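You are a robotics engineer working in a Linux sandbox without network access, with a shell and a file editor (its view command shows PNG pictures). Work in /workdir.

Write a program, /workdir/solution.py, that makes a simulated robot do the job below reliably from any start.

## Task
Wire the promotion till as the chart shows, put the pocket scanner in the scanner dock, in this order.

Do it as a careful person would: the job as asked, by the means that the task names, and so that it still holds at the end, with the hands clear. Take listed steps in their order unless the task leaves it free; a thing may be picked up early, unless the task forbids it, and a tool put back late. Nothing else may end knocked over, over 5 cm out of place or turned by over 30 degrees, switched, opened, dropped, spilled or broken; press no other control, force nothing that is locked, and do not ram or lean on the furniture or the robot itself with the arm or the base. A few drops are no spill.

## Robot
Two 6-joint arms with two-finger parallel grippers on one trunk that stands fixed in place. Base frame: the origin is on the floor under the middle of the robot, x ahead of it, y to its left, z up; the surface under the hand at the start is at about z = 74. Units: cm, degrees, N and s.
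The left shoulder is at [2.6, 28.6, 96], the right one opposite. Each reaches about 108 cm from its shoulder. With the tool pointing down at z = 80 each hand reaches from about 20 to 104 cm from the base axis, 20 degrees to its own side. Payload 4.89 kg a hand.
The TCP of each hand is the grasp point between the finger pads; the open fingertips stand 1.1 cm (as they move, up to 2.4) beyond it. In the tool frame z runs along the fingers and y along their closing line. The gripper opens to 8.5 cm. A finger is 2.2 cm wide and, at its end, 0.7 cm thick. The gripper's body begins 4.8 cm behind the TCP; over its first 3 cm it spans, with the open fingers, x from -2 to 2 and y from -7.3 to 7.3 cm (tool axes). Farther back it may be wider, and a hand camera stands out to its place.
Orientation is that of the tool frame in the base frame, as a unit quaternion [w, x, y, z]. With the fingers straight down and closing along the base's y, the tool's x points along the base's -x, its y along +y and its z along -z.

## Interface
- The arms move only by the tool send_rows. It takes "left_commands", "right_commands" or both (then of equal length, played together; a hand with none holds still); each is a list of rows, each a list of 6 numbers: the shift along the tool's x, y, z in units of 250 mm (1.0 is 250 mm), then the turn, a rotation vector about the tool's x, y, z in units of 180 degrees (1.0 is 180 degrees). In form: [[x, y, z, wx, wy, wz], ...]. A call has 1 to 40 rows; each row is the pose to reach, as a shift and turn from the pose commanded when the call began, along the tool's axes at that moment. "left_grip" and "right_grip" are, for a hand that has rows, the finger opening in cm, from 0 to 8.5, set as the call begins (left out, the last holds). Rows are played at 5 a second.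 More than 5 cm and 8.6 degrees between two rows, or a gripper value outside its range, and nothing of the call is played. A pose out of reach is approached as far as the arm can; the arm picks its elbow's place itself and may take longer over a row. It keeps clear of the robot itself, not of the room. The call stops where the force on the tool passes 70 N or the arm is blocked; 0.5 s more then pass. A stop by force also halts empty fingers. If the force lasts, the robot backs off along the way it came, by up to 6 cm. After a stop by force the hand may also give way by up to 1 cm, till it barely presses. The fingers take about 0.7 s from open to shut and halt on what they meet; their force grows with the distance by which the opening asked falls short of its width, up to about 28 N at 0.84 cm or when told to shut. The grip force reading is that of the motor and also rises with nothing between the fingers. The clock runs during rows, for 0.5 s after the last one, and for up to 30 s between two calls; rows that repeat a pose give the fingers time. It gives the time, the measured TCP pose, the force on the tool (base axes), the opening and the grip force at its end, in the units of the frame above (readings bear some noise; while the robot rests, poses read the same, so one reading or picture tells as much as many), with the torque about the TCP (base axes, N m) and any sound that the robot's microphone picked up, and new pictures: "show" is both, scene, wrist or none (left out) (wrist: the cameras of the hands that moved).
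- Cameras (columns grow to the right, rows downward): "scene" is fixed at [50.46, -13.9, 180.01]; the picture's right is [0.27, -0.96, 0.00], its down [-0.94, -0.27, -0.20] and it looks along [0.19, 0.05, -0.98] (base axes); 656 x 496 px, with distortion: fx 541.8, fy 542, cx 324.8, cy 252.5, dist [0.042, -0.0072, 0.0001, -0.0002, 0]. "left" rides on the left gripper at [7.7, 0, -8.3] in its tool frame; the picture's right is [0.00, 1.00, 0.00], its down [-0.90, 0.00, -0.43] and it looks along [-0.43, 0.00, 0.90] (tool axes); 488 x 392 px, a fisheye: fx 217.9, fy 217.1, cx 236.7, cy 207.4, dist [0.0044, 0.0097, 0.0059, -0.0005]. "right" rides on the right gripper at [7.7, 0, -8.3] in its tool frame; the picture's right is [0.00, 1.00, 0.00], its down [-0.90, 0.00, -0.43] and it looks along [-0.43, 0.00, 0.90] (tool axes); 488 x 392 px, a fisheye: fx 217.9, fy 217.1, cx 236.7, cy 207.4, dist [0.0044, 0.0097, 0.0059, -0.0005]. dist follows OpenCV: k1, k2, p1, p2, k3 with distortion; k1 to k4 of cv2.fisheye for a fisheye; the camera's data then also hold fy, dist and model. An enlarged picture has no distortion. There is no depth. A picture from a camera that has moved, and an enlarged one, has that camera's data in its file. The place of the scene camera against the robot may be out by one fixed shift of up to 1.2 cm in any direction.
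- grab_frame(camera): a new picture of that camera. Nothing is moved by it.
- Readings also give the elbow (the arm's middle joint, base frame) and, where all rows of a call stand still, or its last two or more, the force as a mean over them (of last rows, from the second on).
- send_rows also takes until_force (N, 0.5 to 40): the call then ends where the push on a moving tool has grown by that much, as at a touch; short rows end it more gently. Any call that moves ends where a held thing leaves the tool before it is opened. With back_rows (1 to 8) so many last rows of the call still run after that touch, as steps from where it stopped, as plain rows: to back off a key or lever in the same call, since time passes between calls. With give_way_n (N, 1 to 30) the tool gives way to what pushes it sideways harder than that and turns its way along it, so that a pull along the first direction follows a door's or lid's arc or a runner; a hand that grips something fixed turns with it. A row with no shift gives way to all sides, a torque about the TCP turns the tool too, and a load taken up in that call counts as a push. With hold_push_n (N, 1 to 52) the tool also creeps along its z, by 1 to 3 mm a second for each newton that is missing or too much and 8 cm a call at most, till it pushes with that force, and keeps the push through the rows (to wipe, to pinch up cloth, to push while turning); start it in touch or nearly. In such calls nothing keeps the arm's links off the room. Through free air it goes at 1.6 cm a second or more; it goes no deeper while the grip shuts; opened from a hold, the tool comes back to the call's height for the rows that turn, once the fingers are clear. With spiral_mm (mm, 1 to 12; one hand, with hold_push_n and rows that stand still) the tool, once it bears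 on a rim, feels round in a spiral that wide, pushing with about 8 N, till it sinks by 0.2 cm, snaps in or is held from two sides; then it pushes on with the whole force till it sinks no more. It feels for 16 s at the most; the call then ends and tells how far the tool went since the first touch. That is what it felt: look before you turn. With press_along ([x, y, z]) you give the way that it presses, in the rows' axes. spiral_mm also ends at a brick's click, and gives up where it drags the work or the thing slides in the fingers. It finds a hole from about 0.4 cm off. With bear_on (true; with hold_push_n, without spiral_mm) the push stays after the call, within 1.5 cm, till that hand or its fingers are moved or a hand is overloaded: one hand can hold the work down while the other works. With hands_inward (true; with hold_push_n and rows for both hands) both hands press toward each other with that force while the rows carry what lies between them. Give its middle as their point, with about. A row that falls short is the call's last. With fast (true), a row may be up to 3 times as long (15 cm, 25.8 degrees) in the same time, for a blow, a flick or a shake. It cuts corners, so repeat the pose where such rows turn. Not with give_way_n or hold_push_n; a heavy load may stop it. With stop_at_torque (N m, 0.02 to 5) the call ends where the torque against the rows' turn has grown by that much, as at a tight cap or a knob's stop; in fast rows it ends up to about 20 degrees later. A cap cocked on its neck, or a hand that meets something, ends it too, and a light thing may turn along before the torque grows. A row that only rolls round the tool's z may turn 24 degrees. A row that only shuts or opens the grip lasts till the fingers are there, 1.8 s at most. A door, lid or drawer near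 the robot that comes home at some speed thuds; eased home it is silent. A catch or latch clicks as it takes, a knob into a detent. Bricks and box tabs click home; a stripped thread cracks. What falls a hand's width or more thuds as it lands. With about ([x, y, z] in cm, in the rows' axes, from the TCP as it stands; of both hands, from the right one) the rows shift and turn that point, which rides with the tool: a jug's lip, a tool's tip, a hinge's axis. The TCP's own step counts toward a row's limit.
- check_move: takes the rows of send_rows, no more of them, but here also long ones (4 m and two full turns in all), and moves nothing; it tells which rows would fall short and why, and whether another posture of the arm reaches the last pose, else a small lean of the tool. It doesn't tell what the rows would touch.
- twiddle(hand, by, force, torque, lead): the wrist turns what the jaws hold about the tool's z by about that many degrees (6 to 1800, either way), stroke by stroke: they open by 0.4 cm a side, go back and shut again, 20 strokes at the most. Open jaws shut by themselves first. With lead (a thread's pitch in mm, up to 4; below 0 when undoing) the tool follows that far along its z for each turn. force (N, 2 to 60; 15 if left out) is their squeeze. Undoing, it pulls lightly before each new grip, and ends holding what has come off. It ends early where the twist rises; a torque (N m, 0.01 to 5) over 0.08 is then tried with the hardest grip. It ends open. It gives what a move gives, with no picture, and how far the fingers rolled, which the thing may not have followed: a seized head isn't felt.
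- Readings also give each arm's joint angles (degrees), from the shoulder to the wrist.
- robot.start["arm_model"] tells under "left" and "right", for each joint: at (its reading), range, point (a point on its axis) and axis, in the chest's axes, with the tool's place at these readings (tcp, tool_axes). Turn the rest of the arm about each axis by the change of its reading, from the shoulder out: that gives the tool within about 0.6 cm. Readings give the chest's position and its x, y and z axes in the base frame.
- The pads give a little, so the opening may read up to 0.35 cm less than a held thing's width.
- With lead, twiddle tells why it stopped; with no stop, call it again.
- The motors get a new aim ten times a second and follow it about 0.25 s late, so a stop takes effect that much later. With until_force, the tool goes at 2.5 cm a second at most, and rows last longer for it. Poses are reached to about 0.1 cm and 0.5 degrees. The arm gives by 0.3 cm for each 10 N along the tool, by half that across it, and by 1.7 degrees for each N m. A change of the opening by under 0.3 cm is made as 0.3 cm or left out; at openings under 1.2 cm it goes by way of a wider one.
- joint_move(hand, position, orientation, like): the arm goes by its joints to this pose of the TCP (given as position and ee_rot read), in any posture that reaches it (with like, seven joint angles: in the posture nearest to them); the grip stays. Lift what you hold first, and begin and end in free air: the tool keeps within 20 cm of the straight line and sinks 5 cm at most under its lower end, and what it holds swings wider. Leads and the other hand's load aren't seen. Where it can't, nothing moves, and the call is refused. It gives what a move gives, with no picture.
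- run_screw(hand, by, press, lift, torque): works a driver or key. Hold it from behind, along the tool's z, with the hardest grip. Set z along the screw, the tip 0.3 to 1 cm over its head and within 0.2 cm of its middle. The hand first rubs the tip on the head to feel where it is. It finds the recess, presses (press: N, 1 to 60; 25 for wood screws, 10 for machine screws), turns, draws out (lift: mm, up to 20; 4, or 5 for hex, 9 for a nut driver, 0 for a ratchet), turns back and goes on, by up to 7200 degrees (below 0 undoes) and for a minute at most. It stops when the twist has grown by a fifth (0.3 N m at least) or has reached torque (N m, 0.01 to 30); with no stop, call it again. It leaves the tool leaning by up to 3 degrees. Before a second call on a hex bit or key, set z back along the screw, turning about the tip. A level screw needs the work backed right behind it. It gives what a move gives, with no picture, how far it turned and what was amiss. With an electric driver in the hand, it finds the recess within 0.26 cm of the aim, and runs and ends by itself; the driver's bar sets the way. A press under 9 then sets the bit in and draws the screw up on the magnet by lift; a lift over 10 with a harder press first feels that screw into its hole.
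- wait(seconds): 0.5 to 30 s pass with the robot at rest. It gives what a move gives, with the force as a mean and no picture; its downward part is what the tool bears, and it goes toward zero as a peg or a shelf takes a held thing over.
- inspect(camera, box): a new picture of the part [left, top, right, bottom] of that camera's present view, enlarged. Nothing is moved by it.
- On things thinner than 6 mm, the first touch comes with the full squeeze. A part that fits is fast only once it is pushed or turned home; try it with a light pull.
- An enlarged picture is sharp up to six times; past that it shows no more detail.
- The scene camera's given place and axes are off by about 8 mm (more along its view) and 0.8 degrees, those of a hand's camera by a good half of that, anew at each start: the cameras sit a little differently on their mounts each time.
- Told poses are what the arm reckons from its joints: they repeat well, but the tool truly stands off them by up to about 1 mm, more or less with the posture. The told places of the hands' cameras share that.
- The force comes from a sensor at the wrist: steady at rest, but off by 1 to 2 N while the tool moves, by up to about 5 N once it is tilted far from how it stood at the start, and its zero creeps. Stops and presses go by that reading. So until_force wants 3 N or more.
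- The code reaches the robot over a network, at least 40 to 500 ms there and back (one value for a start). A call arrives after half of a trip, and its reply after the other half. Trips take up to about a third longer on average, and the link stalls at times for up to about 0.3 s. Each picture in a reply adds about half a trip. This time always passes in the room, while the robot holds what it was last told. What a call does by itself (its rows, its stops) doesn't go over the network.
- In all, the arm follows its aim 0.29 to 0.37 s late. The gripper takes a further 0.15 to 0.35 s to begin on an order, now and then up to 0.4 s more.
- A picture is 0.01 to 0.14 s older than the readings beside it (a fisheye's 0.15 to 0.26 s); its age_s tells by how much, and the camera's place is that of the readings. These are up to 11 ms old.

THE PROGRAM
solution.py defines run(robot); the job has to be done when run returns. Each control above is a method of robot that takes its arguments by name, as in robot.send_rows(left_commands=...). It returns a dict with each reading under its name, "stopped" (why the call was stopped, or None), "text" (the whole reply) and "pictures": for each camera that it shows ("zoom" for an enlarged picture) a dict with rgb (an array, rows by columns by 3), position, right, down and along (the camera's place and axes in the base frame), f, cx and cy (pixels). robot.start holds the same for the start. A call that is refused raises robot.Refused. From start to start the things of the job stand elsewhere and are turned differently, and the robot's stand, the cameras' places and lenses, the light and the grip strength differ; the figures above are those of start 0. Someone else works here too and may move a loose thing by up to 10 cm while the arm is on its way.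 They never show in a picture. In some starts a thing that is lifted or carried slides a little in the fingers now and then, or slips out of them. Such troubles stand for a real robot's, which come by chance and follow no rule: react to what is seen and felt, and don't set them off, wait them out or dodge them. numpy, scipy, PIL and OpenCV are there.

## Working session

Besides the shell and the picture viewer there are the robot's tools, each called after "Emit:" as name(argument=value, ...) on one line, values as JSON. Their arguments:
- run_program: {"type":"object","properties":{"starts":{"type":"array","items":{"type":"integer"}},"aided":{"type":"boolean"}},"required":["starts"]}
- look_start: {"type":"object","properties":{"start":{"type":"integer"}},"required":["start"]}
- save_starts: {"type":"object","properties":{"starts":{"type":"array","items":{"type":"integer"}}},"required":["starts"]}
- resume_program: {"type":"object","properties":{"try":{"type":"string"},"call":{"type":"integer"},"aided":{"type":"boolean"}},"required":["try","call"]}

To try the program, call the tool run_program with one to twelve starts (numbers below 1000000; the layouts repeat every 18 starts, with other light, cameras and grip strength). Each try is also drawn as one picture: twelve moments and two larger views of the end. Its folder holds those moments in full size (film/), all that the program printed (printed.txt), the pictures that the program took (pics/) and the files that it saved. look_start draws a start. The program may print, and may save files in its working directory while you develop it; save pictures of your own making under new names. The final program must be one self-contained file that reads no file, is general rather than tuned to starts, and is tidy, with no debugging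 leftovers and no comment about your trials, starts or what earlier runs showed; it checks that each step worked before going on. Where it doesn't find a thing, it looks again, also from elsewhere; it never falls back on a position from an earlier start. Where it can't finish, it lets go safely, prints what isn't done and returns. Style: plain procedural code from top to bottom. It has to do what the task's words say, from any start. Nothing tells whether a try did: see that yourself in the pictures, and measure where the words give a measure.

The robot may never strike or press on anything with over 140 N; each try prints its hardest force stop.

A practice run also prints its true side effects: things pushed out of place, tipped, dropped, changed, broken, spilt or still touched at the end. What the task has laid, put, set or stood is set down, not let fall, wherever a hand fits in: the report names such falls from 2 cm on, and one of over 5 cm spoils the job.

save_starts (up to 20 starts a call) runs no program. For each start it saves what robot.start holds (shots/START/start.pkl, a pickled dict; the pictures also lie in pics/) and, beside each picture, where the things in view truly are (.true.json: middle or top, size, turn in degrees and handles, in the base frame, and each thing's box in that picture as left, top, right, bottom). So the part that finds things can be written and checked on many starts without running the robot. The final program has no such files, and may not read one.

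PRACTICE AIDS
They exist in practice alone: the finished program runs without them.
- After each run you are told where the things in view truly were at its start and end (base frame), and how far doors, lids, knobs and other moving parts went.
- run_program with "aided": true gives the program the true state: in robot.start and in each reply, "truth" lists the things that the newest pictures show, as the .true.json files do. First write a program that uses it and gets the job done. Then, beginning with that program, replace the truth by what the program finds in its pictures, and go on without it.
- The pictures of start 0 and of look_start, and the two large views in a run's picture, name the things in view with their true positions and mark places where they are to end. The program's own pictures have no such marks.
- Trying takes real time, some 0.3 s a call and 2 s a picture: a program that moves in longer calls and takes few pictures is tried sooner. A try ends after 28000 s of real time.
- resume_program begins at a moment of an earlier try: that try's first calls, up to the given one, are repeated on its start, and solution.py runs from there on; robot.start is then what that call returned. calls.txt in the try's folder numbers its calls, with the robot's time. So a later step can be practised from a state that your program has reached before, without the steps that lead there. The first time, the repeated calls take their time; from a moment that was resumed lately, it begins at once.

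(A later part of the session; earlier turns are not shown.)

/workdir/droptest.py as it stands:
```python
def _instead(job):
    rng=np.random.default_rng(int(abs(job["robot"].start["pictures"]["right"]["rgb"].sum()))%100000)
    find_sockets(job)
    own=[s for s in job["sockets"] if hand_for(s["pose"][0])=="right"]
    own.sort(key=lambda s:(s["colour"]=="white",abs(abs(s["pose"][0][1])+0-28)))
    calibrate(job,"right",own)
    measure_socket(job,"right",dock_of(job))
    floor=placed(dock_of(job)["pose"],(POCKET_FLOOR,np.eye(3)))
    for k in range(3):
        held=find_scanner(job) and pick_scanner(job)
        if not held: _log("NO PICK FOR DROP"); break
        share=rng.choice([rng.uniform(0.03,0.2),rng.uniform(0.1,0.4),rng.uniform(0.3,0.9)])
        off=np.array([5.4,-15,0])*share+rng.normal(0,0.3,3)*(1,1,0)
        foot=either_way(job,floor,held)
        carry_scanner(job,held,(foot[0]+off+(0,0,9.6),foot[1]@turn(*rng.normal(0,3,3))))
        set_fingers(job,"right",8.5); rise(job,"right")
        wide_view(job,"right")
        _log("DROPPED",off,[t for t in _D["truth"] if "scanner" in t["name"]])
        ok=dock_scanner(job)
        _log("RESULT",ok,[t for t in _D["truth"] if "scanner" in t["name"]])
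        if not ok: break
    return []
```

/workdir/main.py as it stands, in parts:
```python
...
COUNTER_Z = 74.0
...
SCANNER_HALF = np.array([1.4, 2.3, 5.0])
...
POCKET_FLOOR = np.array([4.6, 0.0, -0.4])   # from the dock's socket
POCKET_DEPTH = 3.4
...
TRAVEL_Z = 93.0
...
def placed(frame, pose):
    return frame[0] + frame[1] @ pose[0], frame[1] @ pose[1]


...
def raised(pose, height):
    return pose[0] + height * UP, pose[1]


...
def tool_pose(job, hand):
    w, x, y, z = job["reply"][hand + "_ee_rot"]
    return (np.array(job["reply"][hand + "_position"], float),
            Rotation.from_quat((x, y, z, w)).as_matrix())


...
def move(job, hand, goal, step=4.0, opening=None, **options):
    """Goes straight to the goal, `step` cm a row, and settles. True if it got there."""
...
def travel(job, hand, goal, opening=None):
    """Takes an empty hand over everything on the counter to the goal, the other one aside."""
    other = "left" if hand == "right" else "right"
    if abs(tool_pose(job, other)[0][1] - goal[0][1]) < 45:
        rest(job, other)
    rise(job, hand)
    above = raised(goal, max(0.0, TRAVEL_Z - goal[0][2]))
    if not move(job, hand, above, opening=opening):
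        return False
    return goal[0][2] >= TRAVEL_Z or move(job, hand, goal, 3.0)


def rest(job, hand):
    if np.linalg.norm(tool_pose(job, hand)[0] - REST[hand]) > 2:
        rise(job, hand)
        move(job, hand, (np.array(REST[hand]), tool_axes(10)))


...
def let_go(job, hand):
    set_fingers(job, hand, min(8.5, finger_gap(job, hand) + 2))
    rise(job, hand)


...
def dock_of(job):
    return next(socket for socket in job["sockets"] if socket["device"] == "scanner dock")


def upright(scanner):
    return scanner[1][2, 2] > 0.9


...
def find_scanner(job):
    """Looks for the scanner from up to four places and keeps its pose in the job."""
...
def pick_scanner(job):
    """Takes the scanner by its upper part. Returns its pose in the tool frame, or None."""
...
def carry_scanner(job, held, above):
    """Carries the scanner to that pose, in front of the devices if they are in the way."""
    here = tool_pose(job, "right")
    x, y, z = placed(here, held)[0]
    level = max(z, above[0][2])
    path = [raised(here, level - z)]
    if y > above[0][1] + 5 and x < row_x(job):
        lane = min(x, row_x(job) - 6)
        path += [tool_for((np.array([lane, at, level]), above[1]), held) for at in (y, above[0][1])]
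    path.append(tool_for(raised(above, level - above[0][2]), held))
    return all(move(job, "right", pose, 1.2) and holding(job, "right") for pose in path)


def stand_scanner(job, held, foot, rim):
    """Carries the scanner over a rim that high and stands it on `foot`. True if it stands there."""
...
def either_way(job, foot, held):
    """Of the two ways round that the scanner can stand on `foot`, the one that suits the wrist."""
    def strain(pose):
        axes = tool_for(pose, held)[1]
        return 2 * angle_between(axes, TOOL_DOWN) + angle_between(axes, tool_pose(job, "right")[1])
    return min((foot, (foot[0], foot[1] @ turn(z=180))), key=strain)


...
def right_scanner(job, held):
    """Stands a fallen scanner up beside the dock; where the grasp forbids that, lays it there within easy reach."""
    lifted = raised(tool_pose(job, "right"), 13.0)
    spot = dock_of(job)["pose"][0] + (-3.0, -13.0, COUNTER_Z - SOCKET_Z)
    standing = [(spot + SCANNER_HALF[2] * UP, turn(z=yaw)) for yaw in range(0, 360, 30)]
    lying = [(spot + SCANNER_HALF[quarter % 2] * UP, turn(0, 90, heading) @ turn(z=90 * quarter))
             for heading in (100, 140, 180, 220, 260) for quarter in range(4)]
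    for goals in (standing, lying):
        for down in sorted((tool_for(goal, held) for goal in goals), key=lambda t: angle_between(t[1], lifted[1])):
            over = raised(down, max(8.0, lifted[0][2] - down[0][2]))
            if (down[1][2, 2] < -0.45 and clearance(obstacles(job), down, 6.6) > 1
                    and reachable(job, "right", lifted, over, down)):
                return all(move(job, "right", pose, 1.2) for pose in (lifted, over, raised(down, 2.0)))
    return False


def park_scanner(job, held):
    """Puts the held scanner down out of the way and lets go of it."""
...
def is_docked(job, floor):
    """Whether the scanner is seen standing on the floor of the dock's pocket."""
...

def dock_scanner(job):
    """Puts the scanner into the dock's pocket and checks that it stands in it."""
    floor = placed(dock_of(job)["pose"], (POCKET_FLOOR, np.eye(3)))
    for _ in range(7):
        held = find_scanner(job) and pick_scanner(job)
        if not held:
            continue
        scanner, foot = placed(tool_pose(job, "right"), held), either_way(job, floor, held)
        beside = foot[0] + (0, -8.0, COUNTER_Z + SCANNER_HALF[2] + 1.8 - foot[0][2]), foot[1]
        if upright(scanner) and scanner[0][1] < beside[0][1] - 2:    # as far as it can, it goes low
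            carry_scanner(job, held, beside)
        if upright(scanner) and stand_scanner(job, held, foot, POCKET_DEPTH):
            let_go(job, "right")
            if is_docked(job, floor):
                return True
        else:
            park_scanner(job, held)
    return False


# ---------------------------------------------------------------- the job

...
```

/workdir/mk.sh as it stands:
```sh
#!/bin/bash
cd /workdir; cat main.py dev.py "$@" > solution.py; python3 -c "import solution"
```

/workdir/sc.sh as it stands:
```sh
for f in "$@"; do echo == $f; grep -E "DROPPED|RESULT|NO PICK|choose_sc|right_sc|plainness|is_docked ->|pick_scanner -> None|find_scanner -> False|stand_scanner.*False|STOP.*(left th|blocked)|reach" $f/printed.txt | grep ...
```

```bash
cd /workdir && ./sc.sh runs/016_start{1,3,14,16}; grep -n -B3 "pick_scanner -> None" runs/016_start1/printed.txt | cut -c1-420 | head -12;  grep -n -B3 "pick_scanner -> None" runs/016_start14/printed.txt | cut -c1-420 | head -24
```

```text
== runs/016_start1
38 grasp (0, 2.20, 20) ;
DROPPED [ 0.44 -2.49  0.  ] [{'centre': [93.9, -16.3, 81.9], yaw: -153.0, 'tilt': 90;59 plainness -0.03 ;63 plainness 0.07 ;72 grasp (1, 2.20, -110) ;73    send right  ['right hand out of reach, approached as far as the arm can: row 11 (row 11: joint 3 at its ;73 pick_scanner None ;84 plainness -0.03 ;88 plainness 0.08 ;97 grasp (1, 2.20, -110) ;107 right_scanner False ;121 plainness -0.03 ;125 plainness 0.07 ;134 grasp (1, 2.20, -110) ;144 right_scanner False ;157 plainness 0.07 ;162 plainness -0.02 ;171 grasp (3, 2.20, -110) ;181 right_scanner False ;195 plainness -0.04 ;199 plainness 0.07 ;208 grasp (1, 2.20, -110) ;218 right_scanner False ;232 plainness -0.03 ;236 plainness 0.07 ;243 gra

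== runs/016_start3
38 grasp (0, 2.20, 20) ;
DROPPED [ 0.5  -2.58  0.  ] [{'centre': [85.5, -13.1, 81.9], yaw: 128.0, 'tilt': 90;58 plainness -0.13 ;61 plainness 0.05 ;62 grasp (1, 2.20, -130) ;71 right_scanner True ;84 plainness -0.11 ;89 plainness 0.04 ;90 grasp (1, 2.20, -60) ;97 pick_scanner None ;108 plainness -0.10 ;113 plainness 0.06 ;114 grasp (3, 2.20, 50) ;124 right_scanner True ;134 grasp (0, 2.20, 20) ;152 is_docked True ;152 RESULT True [{'centre': [85.6, -14.4, 81.6], yaw: -90.0, 'tilt': 0;159 grasp (0, 2.20, 20) ;165    send right  ['STOP7 the held thing left th'] at [87.75, -21.34, 89.41] F [0.6, -0.4, -1.3] gap 2.39 1.5;
DROPPED [ 3.27 -9.24  0.  ] [{'centre': [78.6, -25.5, 75.4], yaw: 87.0, 'tilt': 90;175 plainness 0.00 ;179 plainness 0.11 ;181 grasp (0, 2.20, 60) ;183    send right  ['right hand out of reach, approached as far as the arm can: row 5 (row 5: joint 3 at its e;183 pick_scanner None ;193 plainness 0.11 ;194 plainness 0.00 ;196 grasp (0, 2.20, 60) ;198    send right  ['right hand out of reach, approached as far as the arm can: row 5 (row 5: joint 3 at its e;198 pick_scanner None ;208 plainness 0.11 ;209 plainness 0.00 ;211 grasp (0, 2.20, 60) ;213    send right  ['right hand out of reach, approached as far as the arm can: row 5 (row 5: joint 3 at its e;213 pick_scanner None ;223 plainness 0.10 ;

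== runs/016_start14
38 grasp (0, 2.20, 20) ;
DROPPED [ 2.32 -8.7   0.  ] [{'centre': [100.9, -42.6, 75.4], yaw: 94.0, 'tilt': 90;55 plainness 0.00 ;59 plainness 0.12 ;69 grasp (0, 2.20, 110) ;79 right_scanner True ;92 plainness -0.09 ;97 plainness 0.07 ;98 grasp (2, 2.20, -60) ;104 pick_scanner None ;115 plainness -0.08 ;120 plainness 0.07 ;121 grasp (2, 2.20, -50) ;131 right_scanner True ;141 grasp (2, 2.20, 20) ;159 is_docked True ;159 RESULT True [{'centre': [90.7, -34.5, 81.6], yaw: -90.0, 'tilt': 0;172 grasp (0, 2.20, 20) ;
DROPPED [  3.47 -10.19   0.  ] [{'centre': [95.0, -53.2, 75.4], yaw: 30.0, 'tilt': 90;192 plainness 0.08 ;193 plainness 0.00 ;199 grasp (0, 2.20, 90) ;201    send right  ['right hand out of reach, approached as far as the arm can: row 8 (row 8: joint 3 at its e;201 pick_scanner None ;208 plainness 0.00 ;212 plainness 0.10 ;218 grasp (0, 2.20, 90) ;220    send right  ['right hand out of reach, approached as far as the arm can: row 8 (row 8: joint 3 at its e;220 pick_scanner None ;230 plainness 0.09 ;231 plainness 0.00 ;237 grasp (0, 2.20, 90) ;239    send right  ['right hand out of reach, approached as far as the arm can: row 8 (row 8: joint 3 at its e;239 pick_scanner None ;249 plainness 0.0

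== runs/016_start16
38 grasp (0, 2.20, 20) ;
DROPPED [  4.36 -11.67   0.  ] [{'centre': [89.8, -45.6, 75.4], yaw: 138.0, 'tilt': 90;60 plainness -0.15 ;61 plainness 0.00 ;62 grasp (2, 2.20, -50) ;72 right_scanner True ;82 grasp (0, 2.20, 20) ;101 is_docked True ;101 RESULT True [{'centre': [90.6, -29.7, 81.6], yaw: 90.0, 'tilt': 0;108 grasp (0, 2.20, 20) ;114    send right  ['STOP7 the held thing left th'] at [92.85, -36.66, 89.44] F [0.6, 0.4, -1.0] gap 2.36 2.0;
DROPPED [ 3.55 -9.46  0.  ] [{'centre': [88.4, -48.3, 76.3], yaw: 104.0, 'tilt': 90;127 plainness 0.09 ;133 plainness -0.06 ;134 grasp (1, 2.20, 50) ;136    send right  ['right hand out of reach, approached as far as the arm can: row 9 (row 9: joint 3 at its e;136 pick_scanner None ;147 plainness -0.06 ;152 plainness 0.10 ;153 grasp (3, 2.20, 50) ;163 right_scanner True ;173 grasp (0, 2.20, 20) ;192 is_docked True ;192 RESULT True [{'centre': [90.4, -29.7, 81.6], yaw: 90.0, 'tilt': 0;216 find_scanner False ;216 NO PICK FOR DROP;

23-[63|98] find_scanner -> True 
24-[72|98] choose_scanner_grasp -> (1, 2.20, -110) 
25-[73|103]    send right  ['right hand out of reach, approached as far as the arm can: row 11 (row 11: joint 3 at its end (1 is at the shoulder); short by 0.7 cm and 4.0 degrees)'] at [93.52, -16.98, 93.19] F [0.6, 0.5, 0.2] gap 4.84 0.1
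26:[73|103] pick_scanner -> None 
--
89-[236|273] find_scanner -> True 
90-[243|273] choose_scanner_grasp -> (1, 2.20, -100) 
91-[244|277]    send right  ['right hand out of reach, approached as far as the arm can: row 10 (row 10: joint 3 at its end (1 is at the shoulder); short by 0.8 cm and 4.0 degrees)'] at [93.34, -17.22, 93.34] F [0.1, -0.4, 0.2] gap 4.8 0.1
92:[244|277] pick_scanner -> None 
38-[98|181] choose_scanner_grasp -> (2, 2.20, -60) 
39-[102|191]   fit006 pick_scanner teal <[ 83.13 -47.39  75.38] [-93.8  87.5   6.2]> share 0.45 n1 0.1s ERR [ 4.23 -3.29 -0.02] yaw 87.2 tilt 90 z [74.0, 76.8]
40-[103|194]    send right 4 ['STOP11 the force on the tool '] at [82.48, -43.76, 78.99] F [0.6, -1.1, 4.0] gap 6.63 0.7
41:[104|196] pick_scanner -> None 
--
96-[193|390] find_scanner -> True 
97-[199|390] choose_scanner_grasp -> (0, 2.20, 90) 
98-[201|398]    send right  ['right hand out of reach, approached as far as the arm can: row 8 (row 8: joint 3 at its end (1 is at the shoulder); short by 0.7 cm and 3.0 degrees)'] at [95.77, -53.26, 92.98] F [-0.1, -0.6, 1.7] gap 6.63 0.1
99:[201|398] pick_scanner -> None 
--
106-[212|416] find_scanner -> True 
107-[218|416] choose_scanner_grasp -> (0, 2.20, 90) 
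108-[220|424]    send right  ['right hand out of reach, approached as far as the arm can: row 8 (row 8: joint 3 at its end (1 is at the shoulder); short by 1.0 cm and 3.0 degrees)'] at [95.62, -53.07, 92.88] F [-0.5, -1.2, 0.8] gap 6.63 0.1
109:[220|424] pick_scanner -> None 
--
116-[231|442] find_scanner -> True 
117-[237|442] choose_scanner_grasp -> (0, 2.20, 90) 
118-[239|450]    send right  ['right hand out of reach, approached as far as the arm can: row 8 (row 8: joint 3 at its end (1 is at the shoulder); short by 0.9 cm and 3.0 degrees)'] at [95.73, -53.08, 93.03] F [-1.3, -0.8, 1.0] gap 6.63 0.1
119:[239|450] pick_scanner -> None 
--
126-[250|468] find_scanner -> True 
127-[256|468] choose_scanner_grasp -> (0, 2.20, 90) 
128-[258|476]    send right  ['right hand out of reach, approached as far as the arm can: row 8 (row 8: joint 3 at its end (1 is at the shoulder); short by 0.6 cm and 2.0 degrees)'] at [95.73, -53.41, 92.93] F [0.0, -2.1, 0.8] gap 6.63 0.1
129:[258|476] pick_scanner -> None 
```

```bash
cd /workdir && cp main.py main_016.py && python3 - <<'E'
s=open('main.py').read()
old=s[s.index("    if not move(job, hand, above, opening=opening):\n        return False\n    return goal[0][2] >= TRAVEL_Z"):s.index("def rest(job, hand):")]
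new='''    arrived = move(job, hand, above, opening=opening)
    if goal[0][2] >= TRAVEL_Z:
        return arrived
    return np.linalg.norm(tool_pose(job, hand)[0] - above[0]) < 4 and move(job, hand, goal, 3.0)


'''
s=s.replace(old,new)
s=s.replace('''    lifted = raised(tool_pose(job, "right"), 13.0)
''','''    here = tool_pose(job, "right")
    lifted = raised(here, max(2.5, COUNTER_Z + 14 - placed(here, held)[0][2]))
''')
old=s[s.index("def dock_scanner(job):"):s.index("# ---------------------------------------------------------------- the job")]
new='''def put_in_pocket(job, held, floor):
    """Stands the held scanner on the pocket's floor, or else puts it down out of the way."""
    scanner, foot = placed(tool_pose(job, "right"), held), either_way(job, floor, held)
    beside = foot[0] + (0, -8.0, COUNTER_Z + SCANNER_HALF[2] + 1.8 - foot[0][2]), foot[1]
    if upright(scanner) and scanner[0][1] < beside[0][1] - 2:    # as far as it can, it goes low
        carry_scanner(job, held, beside)
    if upright(scanner) and stand_scanner(job, held, foot, POCKET_DEPTH):
        let_go(job, "right")
    else:
        park_scanner(job, held)


def dock_scanner(job):
    """Puts the scanner into the dock's pocket and checks that it stands in it."""
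    floor = placed(dock_of(job)["pose"], (POCKET_FLOOR, np.eye(3)))
    for _ in range(7):
        held = find_scanner(job) and pick_scanner(job)
        if held:
            put_in_pocket(job, held, floor)
        if is_docked(job, floor):
            return True
    return False


'''
s=s.replace(old,new)
open('main.py','w').write(s)
E
sed -i 's/for k in range(3):/for k in range(1):/' droptest.py; ./mk.sh; cat brief.py
```

```text
import sys,re
for f in sys.argv[1:]:
    print('==',f.split('/')[1]); out=''; name=''
    for l in open(f).read().split('\n'):
        m=re.match(r'\[(\d+)\|\d+\] +(\w+)',l)
        if not m:
            if l.strip(): out+='\n'+l[:300]
            continue
        k=m[2]; r=l.split('->')[-1].strip()
        if k=='measure_socket':
            name=f" ;{m[1]} "+re.search(r"(\w+)( socket)?/(\w)",l).expand(r"\1/\3")
            if 'False' in r: out+=name+' NOSOCK'
        elif k=='find_plug':
            out+=name; name=''
            if r=='None': out+=' NOPLUG'
        elif k=='pick_plug' and r.startswith('None'): out+=' NOPICK'
        elif k=='hover_over_plug' and r.startswith('None'): out+=' NOHOVER'
        elif k=='grip_plug' and r.startswith('None'): out+=' NOGRIP'
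        elif k=='sidle_up': out+=' SIDLE'+r[:1]
        elif k=='is_docked': out+=' docked:'+r[:1]
        elif k=='carry_plug' and r=='None': out+=' NOCARRY'
        elif k=='slid' and 'True' in l: out+=' SLID'+re.search(r'slid\? (\[.*?\])',l)[1]
        elif k=='fit_held_plug' and r=='None': out+=' NOHELD'
        elif k=='send':
            u=re.search(r'send \w+ (\d*) ?\[(.*)\] at (\[.*?\]) F (\[.*?\])',l)
            if 'left the' in l or 'held thing' in l: out+=' LEFT'
            elif u[1]=='' and 'STOP' in l: out+=' STOP'+u[2]
            elif u[1] and 'STOP' in l: out+=f" |{u[1]}"
            if 'thud' in l: out+=' THUD'
        elif k=='push_home': out+=' ok' if r.startswith('True') else ' MISS'+re.search(r'rel \[ *([-\d.]+)',r)[1]
        elif k=='sticks_out' and (r=='None' or abs(float(r))>0.09): out+=' chk'+re.search(r'(\w+)( socket)?/(\w)',l).expand(r'(\1/\3)')+r
        elif k=='push_again': out+=' AGAIN'
        elif k.endswith('_scanner') and not k.startswith('fit') and r[:1] in 'FN': out+=f' {k[:-8]}:'+r[:1]
    print(out)
```

Emit:
run_program(starts=[20,21,24,27,31,32,38,51,54,49,53,45])

```text
start 20: the program ran to its end; ended at 858 s after 519 calls; force stops 0; side effects: none; picture: runs/017_start20/film.png
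truly, at the start (base frame, cm): yellow lead middle [69.0, 36.3, 74.3]; yellow plug middle [75.1, 30.7, 74.6], turned -91.0 degrees; yellow plug middle [75.4, 41.8, 74.6], turned -91.0 degrees; blue lead middle [62.9, 39.2, 74.3]; blue plug middle [68.7, 24.5, 74.6], turned -103.0 degrees; blue plug middle [74.6, 50.0, 74.6], turned -103.0 degrees; green lead middle [61.0, 38.5, 74.3]; green plug middle [75.4, 19.8, 74.6], turned -84.0 degrees; green plug middle [70.6, 60.5, 74.6], turned -80.0 degrees; white lead middle [64.5, -14.1, 74.3]; white plug middle [71.5, 3.9, 74.6], turned -81.0 degrees; white plug middle [76.7, -29.0, 74.6], turned -81.0 degrees; red lead middle [67.1, 2.0, 74.3]; red plug middle [72.0, 10.2, 74.6], turned -79.0 degrees; red plug middle [74.7, -3.7, 74.6], turned -79.0 degrees; pocket scanner middle [75.0, -10.6, 79.0], turned -109.0 degrees
truly, at the end (base frame, cm): yellow lead middle [73.5, 31.9, 76.6]; yellow plug middle [79.8, 26.4, 77.0], turned -90.0 degrees; yellow plug middle [79.8, 37.5, 77.0], turned -90.0 degrees; blue lead middle [70.5, 35.6, 75.4]; blue plug middle [79.6, 22.2, 77.0], turned -90.0 degrees; blue plug middle [79.6, 48.5, 77.0], turned -90.0 degrees; green lead middle [69.1, 37.8, 75.0]; green plug middle [79.6, 18.0, 77.0], turned -90.0 degrees; green plug middle [79.6, 59.0, 77.0], turned -90.0 degrees; white lead middle [69.7, -3.0, 75.1]; white plug middle [79.6, 13.8, 77.0], turned -90.0 degrees; white plug middle [79.5, -19.6, 77.0], turned -90.0 degrees; red lead middle [73.2, 2.5, 76.4]; red plug middle [79.6, 9.5, 77.0], turned -90.0 degrees; red plug middle [79.5, -4.5, 77.0], turned -90.0 degrees; pocket scanner middle [85.6, -19.7, 81.6], turned -90.0 degrees

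start 21: the program ran to its end; ended at 1002 s after 510 calls; force stops 0; side effects: none; picture: runs/017_start21/film.png
truly, at the start (base frame, cm): yellow lead middle [66.0, 38.7, 74.3]; yellow plug middle [71.8, 32.6, 74.6], turned -95.0 degrees; yellow plug middle [72.6, 43.7, 74.6], turned -96.0 degrees; blue lead middle [65.3, 40.5, 74.3]; blue plug middle [75.9, 28.5, 74.6], turned -84.0 degrees; blue plug middle [72.8, 54.6, 74.6], turned -83.0 degrees; green lead middle [62.8, 44.5, 74.2]; green plug middle [75.3, 24.5, 74.6], turned -87.0 degrees; green plug middle [73.4, 65.5, 74.6], turned -87.0 degrees; white lead middle [64.9, 0.9, 74.2]; white plug middle [72.8, 18.6, 74.6], turned -83.0 degrees; white plug middle [76.8, -14.5, 74.6], turned -83.0 degrees; red lead middle [64.9, 3.1, 74.3]; red plug middle [71.4, 10.0, 74.6], turned -93.0 degrees; red plug middle [71.1, -4.2, 74.6], turned -91.0 degrees; pocket scanner middle [78.1, -24.7, 79.0], turned -95.0 degrees
truly, at the end (base frame, cm): yellow lead middle [73.5, 36.9, 76.7]; yellow plug middle [79.8, 31.3, 77.0], turned -90.0 degrees; yellow plug middle [79.8, 42.5, 77.0], turned -90.0 degrees; blue lead middle [70.7, 40.3, 75.3]; blue plug middle [79.6, 27.1, 77.0], turned -90.0 degrees; blue plug middle [79.6, 53.5, 77.0], turned -90.0 degrees; green lead middle [67.5, 43.5, 75.0]; green plug middle [79.6, 23.0, 77.0], turned -90.0 degrees; green plug middle [79.6, 64.0, 77.0], turned -90.0 degrees; white lead middle [69.9, 2.1, 75.1]; white plug middle [79.6, 18.7, 77.0], turned -90.0 degrees; white plug middle [79.5, -14.6, 77.0], turned -90.0 degrees; red lead middle [73.2, 7.5, 76.5]; red plug middle [79.6, 14.5, 77.0], turned -90.0 degrees; red plug middle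 [79.6, 0.4, 77.0], turned -90.0 degrees; pocket scanner middle [85.5, -14.6, 81.6], turned -90.0 degrees

start 24: the program ran to its end; ended at 880 s after 527 calls; force stops 0; side effects: none; picture: runs/017_start24/film.png
truly, at the start (base frame, cm): yellow lead middle [66.2, 32.5, 74.3]; yellow plug middle [73.7, 29.8, 74.6], turned -66.0 degrees; yellow plug middle [70.5, 39.6, 74.6], turned -72.0 degrees; blue lead middle [63.3, 34.6, 74.3]; blue plug middle [75.5, 24.0, 74.6], turned -81.0 degrees; blue plug middle [69.2, 49.4, 74.6], turned -73.0 degrees; green lead middle [58.8, 40.6, 73.9]; green plug middle [66.7, 18.5, 74.6], turned -99.0 degrees; green plug middle [73.4, 59.0, 74.6], turned -99.0 degrees; white lead middle [60.0, -4.3, 74.2]; white plug middle [68.6, 13.0, 74.6], turned -86.0 degrees; white plug middle [70.9, -20.2, 74.6], turned -86.0 degrees; red lead middle [65.5, -4.9, 74.3]; red plug middle [72.4, 1.6, 74.6], turned -94.0 degrees; red plug middle [71.4, -12.4, 74.6], turned -94.0 degrees; pocket scanner middle [76.8, -8.5, 79.0], turned 178.0 degrees
truly, at the end (base frame, cm): yellow lead middle [73.5, 31.9, 76.6]; yellow plug middle [79.8, 26.3, 77.0], turned -90.0 degrees; yellow plug middle [79.8, 37.5, 77.0], turned -90.0 degrees; blue lead middle [70.7, 35.3, 75.3]; blue plug middle [79.6, 22.2, 77.0], turned -90.0 degrees; blue plug middle [79.6, 48.5, 77.0], turned -90.0 degrees; green lead middle [67.6, 38.7, 75.0]; green plug middle [79.6, 18.0, 77.0], turned -90.0 degrees; green plug middle [79.6, 59.0, 77.0], turned -90.0 degrees; white lead middle [69.7, -2.9, 75.1]; white plug middle [79.6, 13.7, 77.0], turned -90.0 degrees; white plug middle [79.5, -19.5, 77.0], turned -90.0 degrees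; red lead middle [73.2, 2.5, 76.5]; red plug middle [79.6, 9.5, 77.0], turned -90.0 degrees; red plug middle [79.6, -4.5, 77.0], turned -90.0 degrees; pocket scanner middle [85.6, -19.5, 81.6], turned 90.0 degrees

start 27: the program ran to its end; ended at 810 s after 510 calls; force stops 0; side effects: none; picture: runs/017_start27/film.png
truly, at the start (base frame, cm): yellow lead middle [65.6, 43.3, 74.3]; yellow plug middle [67.3, 35.1, 74.6], turned -127.0 degrees; yellow plug middle [73.9, 44.1, 74.6], turned -127.0 degrees; blue lead middle [63.7, 39.7, 74.3]; blue plug middle [73.1, 26.9, 74.6], turned -88.0 degrees; blue plug middle [72.3, 53.1, 74.6], turned -88.0 degrees; green lead middle [59.5, 40.0, 74.1]; green plug middle [75.5, 22.8, 74.6], turned -76.0 degrees; green plug middle [65.8, 62.6, 74.6], turned -76.0 degrees; white lead middle [62.9, 0.1, 74.2]; white plug middle [68.8, 18.4, 74.6], turned -78.0 degrees; white plug middle [76.0, -14.1, 74.6], turned -78.0 degrees; red lead middle [65.5, 3.1, 74.3]; red plug middle [73.3, 8.6, 74.6], turned -102.0 degrees; red plug middle [70.2, -5.1, 74.6], turned -102.0 degrees; pocket scanner middle [83.3, -25.4, 79.0], turned 25.0 degrees
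truly, at the end (base frame, cm): yellow lead middle [73.5, 36.9, 76.6]; yellow plug middle [79.8, 31.4, 77.0], turned -90.0 degrees; yellow plug middle [79.8, 42.5, 77.0], turned -90.0 degrees; blue lead middle [70.8, 40.3, 75.3]; blue plug middle [79.6, 27.2, 77.0], turned -90.0 degrees; blue plug middle [79.6, 53.5, 77.0], turned -90.0 degrees; green lead middle [68.3, 43.6, 74.9]; green plug middle [79.6, 23.0, 77.0], turned -90.0 degrees; green plug middle [79.6, 64.0, 77.0], turned -90.0 degrees; white lead middle [69.7, 2.0, 75.1]; white plug middle [79.6, 18.7, 77.0], turned -90.0 degrees; white plug middle [79.5, -14.5, 77.0], turned -90.0 degrees; red lead middle [73.2, 7.5, 76.5]; red plug middle [79.6, 14.6, 77.0], turned -90.0 degrees; red plug middle [79.6, 0.4, 77.0], turned -90.0 degrees; pocket scanner middle [85.5, -14.6, 81.6], turned 90.0 degrees

start 31: the program ran to its end; ended at 978 s after 517 calls; force stops 0; side effects: none; picture: runs/017_start31/film.png
truly, at the start (base frame, cm): yellow lead middle [70.8, 27.5, 74.3]; yellow plug middle [74.7, 20.2, 74.6], turned -110.0 degrees; yellow plug middle [78.6, 30.6, 74.6], turned -110.0 degrees; blue lead middle [70.2, 25.9, 74.3]; blue plug middle [78.3, 12.2, 74.6], turned -94.0 degrees; blue plug middle [80.1, 38.4, 74.6], turned -94.0 degrees; green lead middle [67.3, 28.0, 74.2]; green plug middle [78.4, 7.2, 74.6], turned -91.0 degrees; green plug middle [79.2, 48.2, 74.6], turned -91.0 degrees; white lead middle [72.9, -21.5, 74.2]; white plug middle [81.3, -4.1, 74.6], turned -87.0 degrees; white plug middle [83.9, -37.3, 74.6], turned -85.0 degrees; red lead middle [72.0, -6.7, 74.5]; red plug middle [78.1, -0.1, 74.6], turned -93.0 degrees; red plug middle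 [78.9, -12.8, 74.6], turned -83.0 degrees; pocket scanner middle [80.0, -22.6, 79.0], turned 49.0 degrees
truly, at the end (base frame, cm): yellow lead middle [78.5, 21.9, 76.7]; yellow plug middle [84.7, 16.4, 77.0], turned -90.0 degrees; yellow plug middle [84.8, 27.4, 77.0], turned -90.0 degrees; blue lead middle [75.7, 25.3, 75.3]; blue plug middle [84.6, 12.2, 77.0], turned -90.0 degrees; blue plug middle [84.6, 38.5, 77.0], turned -90.0 degrees; green lead middle [72.8, 28.3, 74.9]; green plug middle [84.6, 8.0, 77.0], turned -90.0 degrees; green plug middle [84.6, 49.0, 77.0], turned -90.0 degrees; white lead middle [76.4, -12.9, 75.5]; white plug middle [84.6, 3.8, 77.0], turned -90.0 degrees; white plug middle [84.5, -29.5, 77.0], turned -90.0 degrees; red lead middle [78.2, -7.5, 76.1]; red plug middle [84.6, -0.4, 77.0], turned -90.0 degrees; red plug middle [84.5, -14.5, 77.0], turned -90.0 degrees; pocket scanner middle [90.6, -29.5, 81.6], turned 90.0 degrees

start 32: the program ran to its end; ended at 877 s after 544 calls; force stops 0; side effects: none; picture: runs/017_start32/film.png
truly, at the start (base frame, cm): yellow lead middle [71.8, 19.7, 74.3]; yellow plug middle [76.6, 12.9, 74.6], turned -103.0 degrees; yellow plug middle [79.1, 23.7, 74.6], turned -103.0 degrees; blue lead middle [67.9, 23.7, 74.3]; blue plug middle [70.5, 7.9, 74.6], turned -115.0 degrees; blue plug middle [81.6, 31.8, 74.6], turned -115.0 degrees; green lead middle [63.7, 24.0, 73.8]; green plug middle [73.2, 2.5, 74.6], turned -95.0 degrees; green plug middle [77.0, 43.3, 74.6], turned -95.0 degrees; white lead middle [69.1, -18.2, 74.3]; white plug middle [80.5, -1.9, 74.6], turned -91.0 degrees; white plug middle [77.6, -35.0, 74.6], turned -94.0 degrees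; red lead middle [69.9, -18.1, 74.4]; red plug middle [73.2, -9.7, 74.7], turned -71.0 degrees; red plug middle [78.6, -21.7, 74.6], turned -65.0 degrees; pocket scanner middle [89.6, -46.0, 79.0], turned 103.0 degrees
truly, at the end (base frame, cm): yellow lead middle [78.5, 16.9, 76.7]; yellow plug middle [84.7, 11.3, 77.0], turned -90.0 degrees; yellow plug middle [84.8, 22.5, 77.0], turned -90.0 degrees; blue lead middle [75.7, 20.3, 75.3]; blue plug middle [84.6, 7.1, 77.0], turned -90.0 degrees; blue plug middle [84.6, 33.5, 77.0], turned -90.0 degrees; green lead middle [72.6, 23.7, 74.9]; green plug middle [84.6, 3.0, 77.0], turned -90.0 degrees; green plug middle [84.6, 44.0, 77.0], turned -90.0 degrees; white lead middle [76.3, -17.5, 75.7]; white plug middle [84.6, -1.2, 77.0], turned -90.0 degrees; white plug middle [84.5, -34.5, 77.0], turned -90.0 degrees; red lead middle [78.2, -12.5, 76.2]; red plug middle [84.6, -5.4, 77.0], turned -90.0 degrees; red plug middle [84.5, -19.5, 77.0], turned -90.0 degrees; pocket scanner middle [90.6, -34.7, 81.6], turned 90.0 degrees

start 38: the program ran to its end; ended at 875 s after 532 calls; force stops 0; side effects: none; picture: runs/017_start38/film.png
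truly, at the start (base frame, cm): yellow lead middle [69.0, 36.3, 74.3]; yellow plug middle [75.1, 30.7, 74.6], turned -91.0 degrees; yellow plug middle [75.4, 41.8, 74.6], turned -91.0 degrees; blue lead middle [62.9, 39.2, 74.3]; blue plug middle [68.7, 24.5, 74.6], turned -103.0 degrees; blue plug middle [74.6, 50.0, 74.6], turned -103.0 degrees; green lead middle [61.0, 38.5, 74.3]; green plug middle [75.4, 19.8, 74.6], turned -84.0 degrees; green plug middle [70.6, 60.5, 74.6], turned -80.0 degrees; white lead middle [64.5, -14.1, 74.3]; white plug middle [71.5, 3.9, 74.6], turned -81.0 degrees; white plug middle [76.7, -29.0, 74.6], turned -81.0 degrees; red lead middle [67.1, 2.0, 74.3]; red plug middle [72.0, 10.2, 74.6], turned -79.0 degrees; red plug middle [74.7, -3.7, 74.6], turned -79.0 degrees; pocket scanner middle [75.0, -10.6, 79.0], turned -109.0 degrees
truly, at the end (base frame, cm): yellow lead middle [73.5, 31.9, 76.6]; yellow plug middle [79.8, 26.4, 77.0], turned -90.0 degrees; yellow plug middle [79.8, 37.5, 77.0], turned -90.0 degrees; blue lead middle [70.5, 35.5, 75.4]; blue plug middle [79.6, 22.2, 77.0], turned -90.0 degrees; blue plug middle [79.6, 48.5, 77.0], turned -90.0 degrees; green lead middle [69.1, 37.7, 75.0]; green plug middle [79.6, 18.0, 77.0], turned -90.0 degrees; green plug middle [79.6, 59.0, 77.0], turned -90.0 degrees; white lead middle [69.7, -3.0, 75.1]; white plug middle [79.6, 13.8, 77.0], turned -90.0 degrees; white plug middle [79.5, -19.6, 77.0], turned -90.0 degrees; red lead middle [73.2, 2.5, 76.4]; red plug middle [79.6, 9.5, 77.0], turned -90.0 degrees; red plug middle [79.6, -4.5, 77.0], turned -90.0 degrees; pocket scanner middle [85.6, -19.6, 81.6], turned -90.0 degrees

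start 51: the program ran to its end; ended at 1044 s after 622 calls; force stops 0; side effects: none; picture: runs/017_start51/film.png
truly, at the start (base frame, cm): yellow lead middle [67.9, 27.5, 74.5]; yellow plug middle [75.2, 23.3, 74.6], turned -79.0 degrees; yellow plug middle [72.9, 33.8, 74.6], turned -83.0 degrees; blue lead middle [68.6, 32.1, 74.3]; blue plug middle [73.5, 18.2, 74.6], turned -98.0 degrees; blue plug middle [81.4, 42.2, 74.6], turned -105.0 degrees; green lead middle [65.9, 33.1, 74.3]; green plug middle [80.7, 14.7, 74.6], turned -84.0 degrees; green plug middle [75.3, 55.3, 74.6], turned -78.0 degrees; white lead middle [74.2, -21.7, 74.3]; white plug middle [77.4, -1.0, 74.6], turned -74.0 degrees; white plug middle [86.8, -32.9, 74.6], turned -74.0 degrees; red lead middle [70.7, -3.8, 74.3]; red plug middle [76.0, 4.1, 74.6], turned -82.0 degrees; red plug middle [78.1, -9.8, 74.6], turned -82.0 degrees; pocket scanner middle [78.2, -34.7, 79.0], turned -56.0 degrees
truly, at the end (base frame, cm): yellow lead middle [78.5, 26.9, 76.6]; yellow plug middle [84.8, 21.3, 77.0], turned -90.0 degrees; yellow plug middle [84.8, 32.4, 77.0], turned -90.0 degrees; blue lead middle [75.5, 30.6, 75.4]; blue plug middle [84.6, 17.2, 77.0], turned -90.0 degrees; blue plug middle [84.6, 43.5, 77.0], turned -90.0 degrees; green lead middle [74.1, 32.7, 75.0]; green plug middle [84.6, 13.0, 77.0], turned -90.0 degrees; green plug middle [84.6, 54.0, 77.0], turned -90.0 degrees; white lead middle [75.5, -10.2, 75.1]; white plug middle [84.5, 8.7, 77.0], turned -90.0 degrees; white plug middle [84.5, -24.5, 77.0], turned -90.0 degrees; red lead middle [78.2, -2.5, 76.5]; red plug middle [84.6, 4.5, 77.0], turned -90.0 degrees; red plug middle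 [84.5, -9.5, 77.0], turned -90.0 degrees; pocket scanner middle [90.6, -24.6, 81.6], turned -90.0 degrees

start 54: the program ran to its end; ended at 932 s after 517 calls; force stops 0; side effects: none; picture: runs/017_start54/film.png
truly, at the start (base frame, cm): yellow lead middle [64.3, 16.2, 74.5]; yellow plug middle [72.2, 13.5, 74.6], turned -67.0 degrees; yellow plug middle [68.0, 23.5, 74.6], turned -70.0 degrees; blue lead middle [64.2, 22.3, 74.3]; blue plug middle [71.8, 8.9, 74.6], turned -91.0 degrees; blue plug middle [74.4, 34.9, 74.6], turned -93.0 degrees; green lead middle [56.8, 22.1, 70.5]; green plug middle [67.7, 2.3, 74.9], turned -95.0 degrees; green plug middle [66.5, 42.5, 74.9], turned -81.0 degrees; white lead middle [64.8, -16.6, 74.2]; white plug middle [74.7, 0.0, 74.6], turned -90.0 degrees; white plug middle [74.4, -33.3, 74.6], turned -91.0 degrees; red lead middle [66.4, -24.5, 74.4]; red plug middle [67.8, -14.9, 74.6], turned -55.0 degrees; red plug middle [75.9, -28.0, 74.6], turned -66.0 degrees; pocket scanner middle [75.3, -44.2, 79.0], turned 90.0 degrees
truly, at the end (base frame, cm): yellow lead middle [73.5, 16.9, 76.6]; yellow plug middle [79.8, 11.4, 77.0], turned -90.0 degrees; yellow plug middle [79.7, 22.5, 77.0], turned -90.0 degrees; blue lead middle [70.7, 20.3, 75.3]; blue plug middle [79.6, 7.2, 77.0], turned -90.0 degrees; blue plug middle [79.6, 33.5, 77.0], turned -90.0 degrees; green lead middle [67.6, 23.3, 74.9]; green plug middle [79.6, 3.0, 77.0], turned -90.0 degrees; green plug middle [79.6, 44.0, 77.0], turned -90.0 degrees; white lead middle [69.8, -17.8, 75.1]; white plug middle [79.6, -1.2, 77.0], turned -90.0 degrees; white plug middle [79.6, -34.5, 77.0], turned -90.0 degrees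; red lead middle [73.2, -12.4, 76.5]; red plug middle [79.6, -5.4, 77.0], turned -90.0 degrees; red plug middle [79.6, -19.5, 77.0], turned -90.0 degrees; pocket scanner middle [85.6, -34.5, 81.6], turned 89.0 degrees

start 49: the program ran to its end; ended at 984 s after 517 calls; force stops 0; side effects: none; picture: runs/017_start49/film.png
truly, at the start (base frame, cm): yellow lead middle [70.8, 27.5, 74.3]; yellow plug middle [74.7, 20.2, 74.6], turned -110.0 degrees; yellow plug middle [78.6, 30.6, 74.6], turned -110.0 degrees; blue lead middle [70.2, 25.9, 74.3]; blue plug middle [78.3, 12.2, 74.6], turned -94.0 degrees; blue plug middle [80.1, 38.4, 74.6], turned -94.0 degrees; green lead middle [67.3, 28.0, 74.2]; green plug middle [78.4, 7.2, 74.6], turned -91.0 degrees; green plug middle [79.2, 48.2, 74.6], turned -91.0 degrees; white lead middle [72.9, -21.5, 74.2]; white plug middle [81.3, -4.1, 74.6], turned -87.0 degrees; white plug middle [83.9, -37.3, 74.6], turned -85.0 degrees; red lead middle [72.0, -6.7, 74.5]; red plug middle [78.1, -0.1, 74.6], turned -93.0 degrees; red plug middle [78.9, -12.8, 74.6], turned -83.0 degrees; pocket scanner middle [80.0, -22.6, 79.0], turned 49.0 degrees
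truly, at the end (base frame, cm): yellow lead middle [78.5, 21.9, 76.7]; yellow plug middle [84.7, 16.4, 77.0], turned -90.0 degrees; yellow plug middle [84.8, 27.5, 77.0], turned -90.0 degrees; blue lead middle [75.7, 25.3, 75.3]; blue plug middle [84.6, 12.2, 77.0], turned -90.0 degrees; blue plug middle [84.6, 38.5, 77.0], turned -90.0 degrees; green lead middle [72.7, 28.2, 75.0]; green plug middle [84.6, 8.0, 77.0], turned -90.0 degrees; green plug middle [84.6, 49.0, 77.0], turned -90.0 degrees; white lead middle [76.4, -12.9, 75.5]; white plug middle [84.5, 3.7, 76.9], turned -90.0 degrees; white plug middle [84.5, -29.5, 77.0], turned -90.0 degrees; red lead middle [78.2, -7.5, 76.1]; red plug middle [84.6, -0.4, 77.0], turned -90.0 degrees; red plug middle [84.5, -14.5, 77.0], turned -90.0 degrees; pocket scanner middle [90.5, -29.6, 81.6], turned 90.0 degrees

start 53: the program ran to its end; ended at 928 s after 515 calls; force stops 0; side effects: none; picture: runs/017_start53/film.png
truly, at the start (base frame, cm): yellow lead middle [75.7, 27.4, 74.3]; yellow plug middle [82.6, 22.5, 74.6], turned -84.0 degrees; yellow plug middle [81.3, 33.7, 74.6], turned -82.0 degrees; blue lead middle [72.4, 32.2, 74.3]; blue plug middle [80.7, 19.4, 74.6], turned -89.0 degrees; blue plug middle [82.7, 45.2, 74.6], turned -85.0 degrees; green lead middle [70.0, 35.5, 74.2]; green plug middle [77.3, 13.1, 74.6], turned -101.0 degrees; green plug middle [85.3, 53.3, 74.6], turned -101.0 degrees; white lead middle [81.8, -20.2, 74.2]; white plug middle [86.3, -1.4, 74.6], turned -73.0 degrees; white plug middle [96.0, -33.3, 74.6], turned -73.0 degrees; red lead middle [74.6, -3.2, 74.4]; red plug middle [81.2, 3.7, 74.6], turned -91.0 degrees; red plug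 middle [80.8, -10.4, 74.7], turned -91.0 degrees; pocket scanner middle [86.2, -18.0, 79.0], turned 18.0 degrees
truly, at the end (base frame, cm): yellow lead middle [83.5, 26.9, 76.6]; yellow plug middle [89.8, 21.4, 77.0], turned -90.0 degrees; yellow plug middle [89.8, 32.5, 77.0], turned -90.0 degrees; blue lead middle [80.7, 30.3, 75.3]; blue plug middle [89.6, 17.2, 77.0], turned -90.0 degrees; blue plug middle [89.6, 43.5, 77.0], turned -90.0 degrees; green lead middle [77.6, 33.7, 75.0]; green plug middle [89.6, 13.0, 77.0], turned -90.0 degrees; green plug middle [89.6, 54.0, 77.0], turned -90.0 degrees; white lead middle [81.3, -8.9, 75.5]; white plug middle [89.6, 8.7, 77.0], turned -90.0 degrees; white plug middle [89.5, -24.5, 77.0], turned -90.0 degrees; red lead middle [83.2, -2.5, 76.2]; red plug middle [89.6, 4.5, 77.0], turned -90.0 degrees; red plug middle [89.5, -9.5, 77.0], turned -90.0 degrees; pocket scanner middle [95.7, -24.5, 81.6], turned 89.0 degrees

start 45: the program ran to its end; ended at 814 s after 516 calls; force stops 0; side effects: none; picture: runs/017_start45/film.png
truly, at the start (base frame, cm): yellow lead middle [65.5, 43.3, 74.3]; yellow plug middle [67.2, 35.2, 74.6], turned -127.0 degrees; yellow plug middle [73.9, 44.1, 74.6], turned -127.0 degrees; blue lead middle [63.7, 39.8, 74.3]; blue plug middle [73.1, 26.9, 74.6], turned -88.0 degrees; blue plug middle [72.2, 53.2, 74.6], turned -88.0 degrees; green lead middle [59.5, 40.0, 74.1]; green plug middle [75.5, 22.8, 74.6], turned -76.0 degrees; green plug middle [65.7, 62.6, 74.6], turned -76.0 degrees; white lead middle [62.9, 0.1, 74.2]; white plug middle [68.8, 18.5, 74.6], turned -78.0 degrees; white plug middle [76.0, -14.0, 74.6], turned -77.0 degrees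; red lead middle [65.5, 3.2, 74.3]; red plug middle [73.3, 8.7, 74.6], turned -102.0 degrees; red plug middle [70.2, -5.1, 74.6], turned -102.0 degrees; pocket scanner middle [83.3, -25.4, 79.0], turned 25.0 degrees
truly, at the end (base frame, cm): yellow lead middle [73.5, 37.0, 76.6]; yellow plug middle [79.7, 31.4, 77.0], turned -90.0 degrees; yellow plug middle [79.7, 42.5, 77.0], turned -90.0 degrees; blue lead middle [70.8, 40.3, 75.2]; blue plug middle [79.6, 27.2, 77.0], turned -90.0 degrees; blue plug middle [79.6, 53.5, 77.0], turned -90.0 degrees; green lead middle [68.2, 43.7, 74.9]; green plug middle [79.6, 23.0, 77.0], turned -90.0 degrees; green plug middle [79.6, 64.0, 77.0], turned -90.0 degrees; white lead middle [69.7, 2.1, 75.1]; white plug middle [79.6, 18.8, 77.0], turned -90.0 degrees; white plug middle [79.6, -14.5, 77.0], turned -90.0 degrees; red lead middle [73.2, 7.5, 76.5]; red plug middle [79.6, 14.6, 77.0], turned -90.0 degrees; red plug middle [79.6, 0.5, 77.0], turned -90.0 degrees; pocket scanner middle [85.6, -14.5, 81.6], turned 90.0 degrees
```

```bash
cd /workdir && python3 brief.py runs/017_start*/printed.txt | cut -c1-900
```

```text
== 017_start20
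 |6 park:N ;79 printer/r ;132 BELL/g ok ;165 bell/g ok ;196 reader/y ok ;229 CARD/y ok ;261 printer/r ok ;293 PRINT/r ok ;323 display/b ok ;355 DISPLAY/b ok ;388 dock/w ok ;422 SCAN/w ok |6 docked:T
The till is wired and the scanner is in its dock.
== 017_start21
 |6 park:N ;80 dock/w ;132 DISPLAY/b ok ;162 display/b ok ;193 BELL/g ok ;226 bell/g ok ;256 dock/w ok ;289 SCAN/w ok ;319 reader/y ok ;349 CARD/y |24 ok chk(CARD/y)-0.10 ;380 PRINT/r ok ;412 printer/r ok |6 docked:T
The till is wired and the scanner is in its dock.
== 017_start24
 |6 park:N ;93 printer/r ;146 DISPLAY/b ok ;179 display/b ok ;209 CARD/y ok ;241 reader/y |24 ok ;271 PRINT/r ok ;304 printer/r ok ;335 bell/g ok ;367 BELL/g ok ;399 dock/w ok ;431 SCAN/w ok |6 docked:T
The till is wired and the scanner is in its dock.
== 017_start27
 |6 park:N ;79 dock/w ;130 BELL/g ok ;161 bell/g ok ;193 DISPLAY/b ok ;224 display/b ok ;255 PRINT/r ok ;287 printer/r ok ;319 reader/y ok ;353 CARD/y ok ;382 dock/w NOHELD ok ;414 SCAN/w ok |6 docked:T
The till is wired and the scanner is in its dock.
== 017_start31
 |6 park:N ;80 PRINT/r ;134 dock/w ok ;168 SCAN/w ok ;201 bell/g ok ;232 BELL/g ok ;262 display/b ok ;293 DISPLAY/b ok ;325 printer/r ok ;358 PRINT/r ok ;390 reader/y ok ;422 CARD/y ok |6 docked:T
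The till is wired and the scanner is in its dock.
== 017_start32
 |6 park:N ;80 SCAN/w ;132 SCAN/w SLID[-1.66 -2.83] MISS0.42 chk(SCAN/w)None ;168 SCAN/w SLID[-1.49 -2.87] ok ;198 dock/w ok ;228 reader/y ok ;258 CARD/y ok ;291 display/b ok ;321 DISPLAY/b ok ;352 bell/g ok ;383 BELL/g ok ;414 printer/r ok ;446 PRINT/r ok |6 docked:T
The till is wired and the scanner is in its dock.
== 017_start38
 |6 park:N ;94 printer/r ;148 BELL/g ok ;181 bell/g ok ;211 reader/y ok ;243 CARD/y ok ;274 printer/r ok ;305 PRINT/r ok ;336 display/b ok ;369 DISPLAY/b ok ;402 dock/w ok ;436 SCAN/w ok |6 docked:T
The till is wired and the scanner is in its dock.
== 017_start45
 |6 park:N ;79 dock/w ;133 BELL/g ok ;164 bell/g ok ;197 PRINT/r ok ;229 printer/r ok ;262 DISPLAY/b ok ;293 display/b ok ;324 reader/y ok ;359 CARD/y ok ;388 dock/w ok ;421 SCAN/w ok |6 docked:T
The till is wired and the scanner is in its dock.
== 017_start49
 |6 park:N ;80 PRINT/r ;134 dock/w ok ;168 SCAN/w ok ;201 display/b ok ;232 DISPLAY/b ok ;263 bell/g ok ;294 BELL/g ok ;325 printer/r ok ;358 PRINT/r ok ;390 reader/y ok ;422 CARD/y ok |6 docked:T
The till is wired and the scanner is in its dock.
== 017_start51
 |6 park:N ;84 printer/r ;136 BELL/g ok ;168 bell/g ok ;197 dock/w ok ;234 SCAN/w ok ;267 CARD/y ok ;299 reader/y ok ;329 display/b ok ;359 DISPLAY/b ok ;390 printer/r ok ;422 PRINT/r NOGRIP NOPICK ;451 PRINT/r ok LEFT carry:F stand:F stand:F park:N docked:F pick:N docked:F |5 park:N docked:F |6 docked:T
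The till is wired and the scanner is in its dock.
== 017_start53
 |6 park:N ;80 printer/r ;133 dock/w ok ;167 SCAN/w ok ;199 CARD/y |5 |5 SIDLET ok ;233 reader/y ok ;264 display/b ok ;296 DISPLAY/b ok ;328 bell/g ok ;359 BELL/g ok ;389 PRINT/r ok ;420 printer/r ok |6 docked:T
The till is wired and the scanner is in its dock.
== 017_start54
 |6 park:N ;80 SCAN/w ;136 SCAN/w ok ;167 dock/w ok ;197 CARD/y ok ;229 reader/y ok ;260 display/b ok ;294 DISPLAY/b ok ;326 BELL/g ok ;356 bell/g ok ;386 printer/r ok ;418 PRINT/r ok |6 docked:T
The till is wired and the scanner is in its dock.
```

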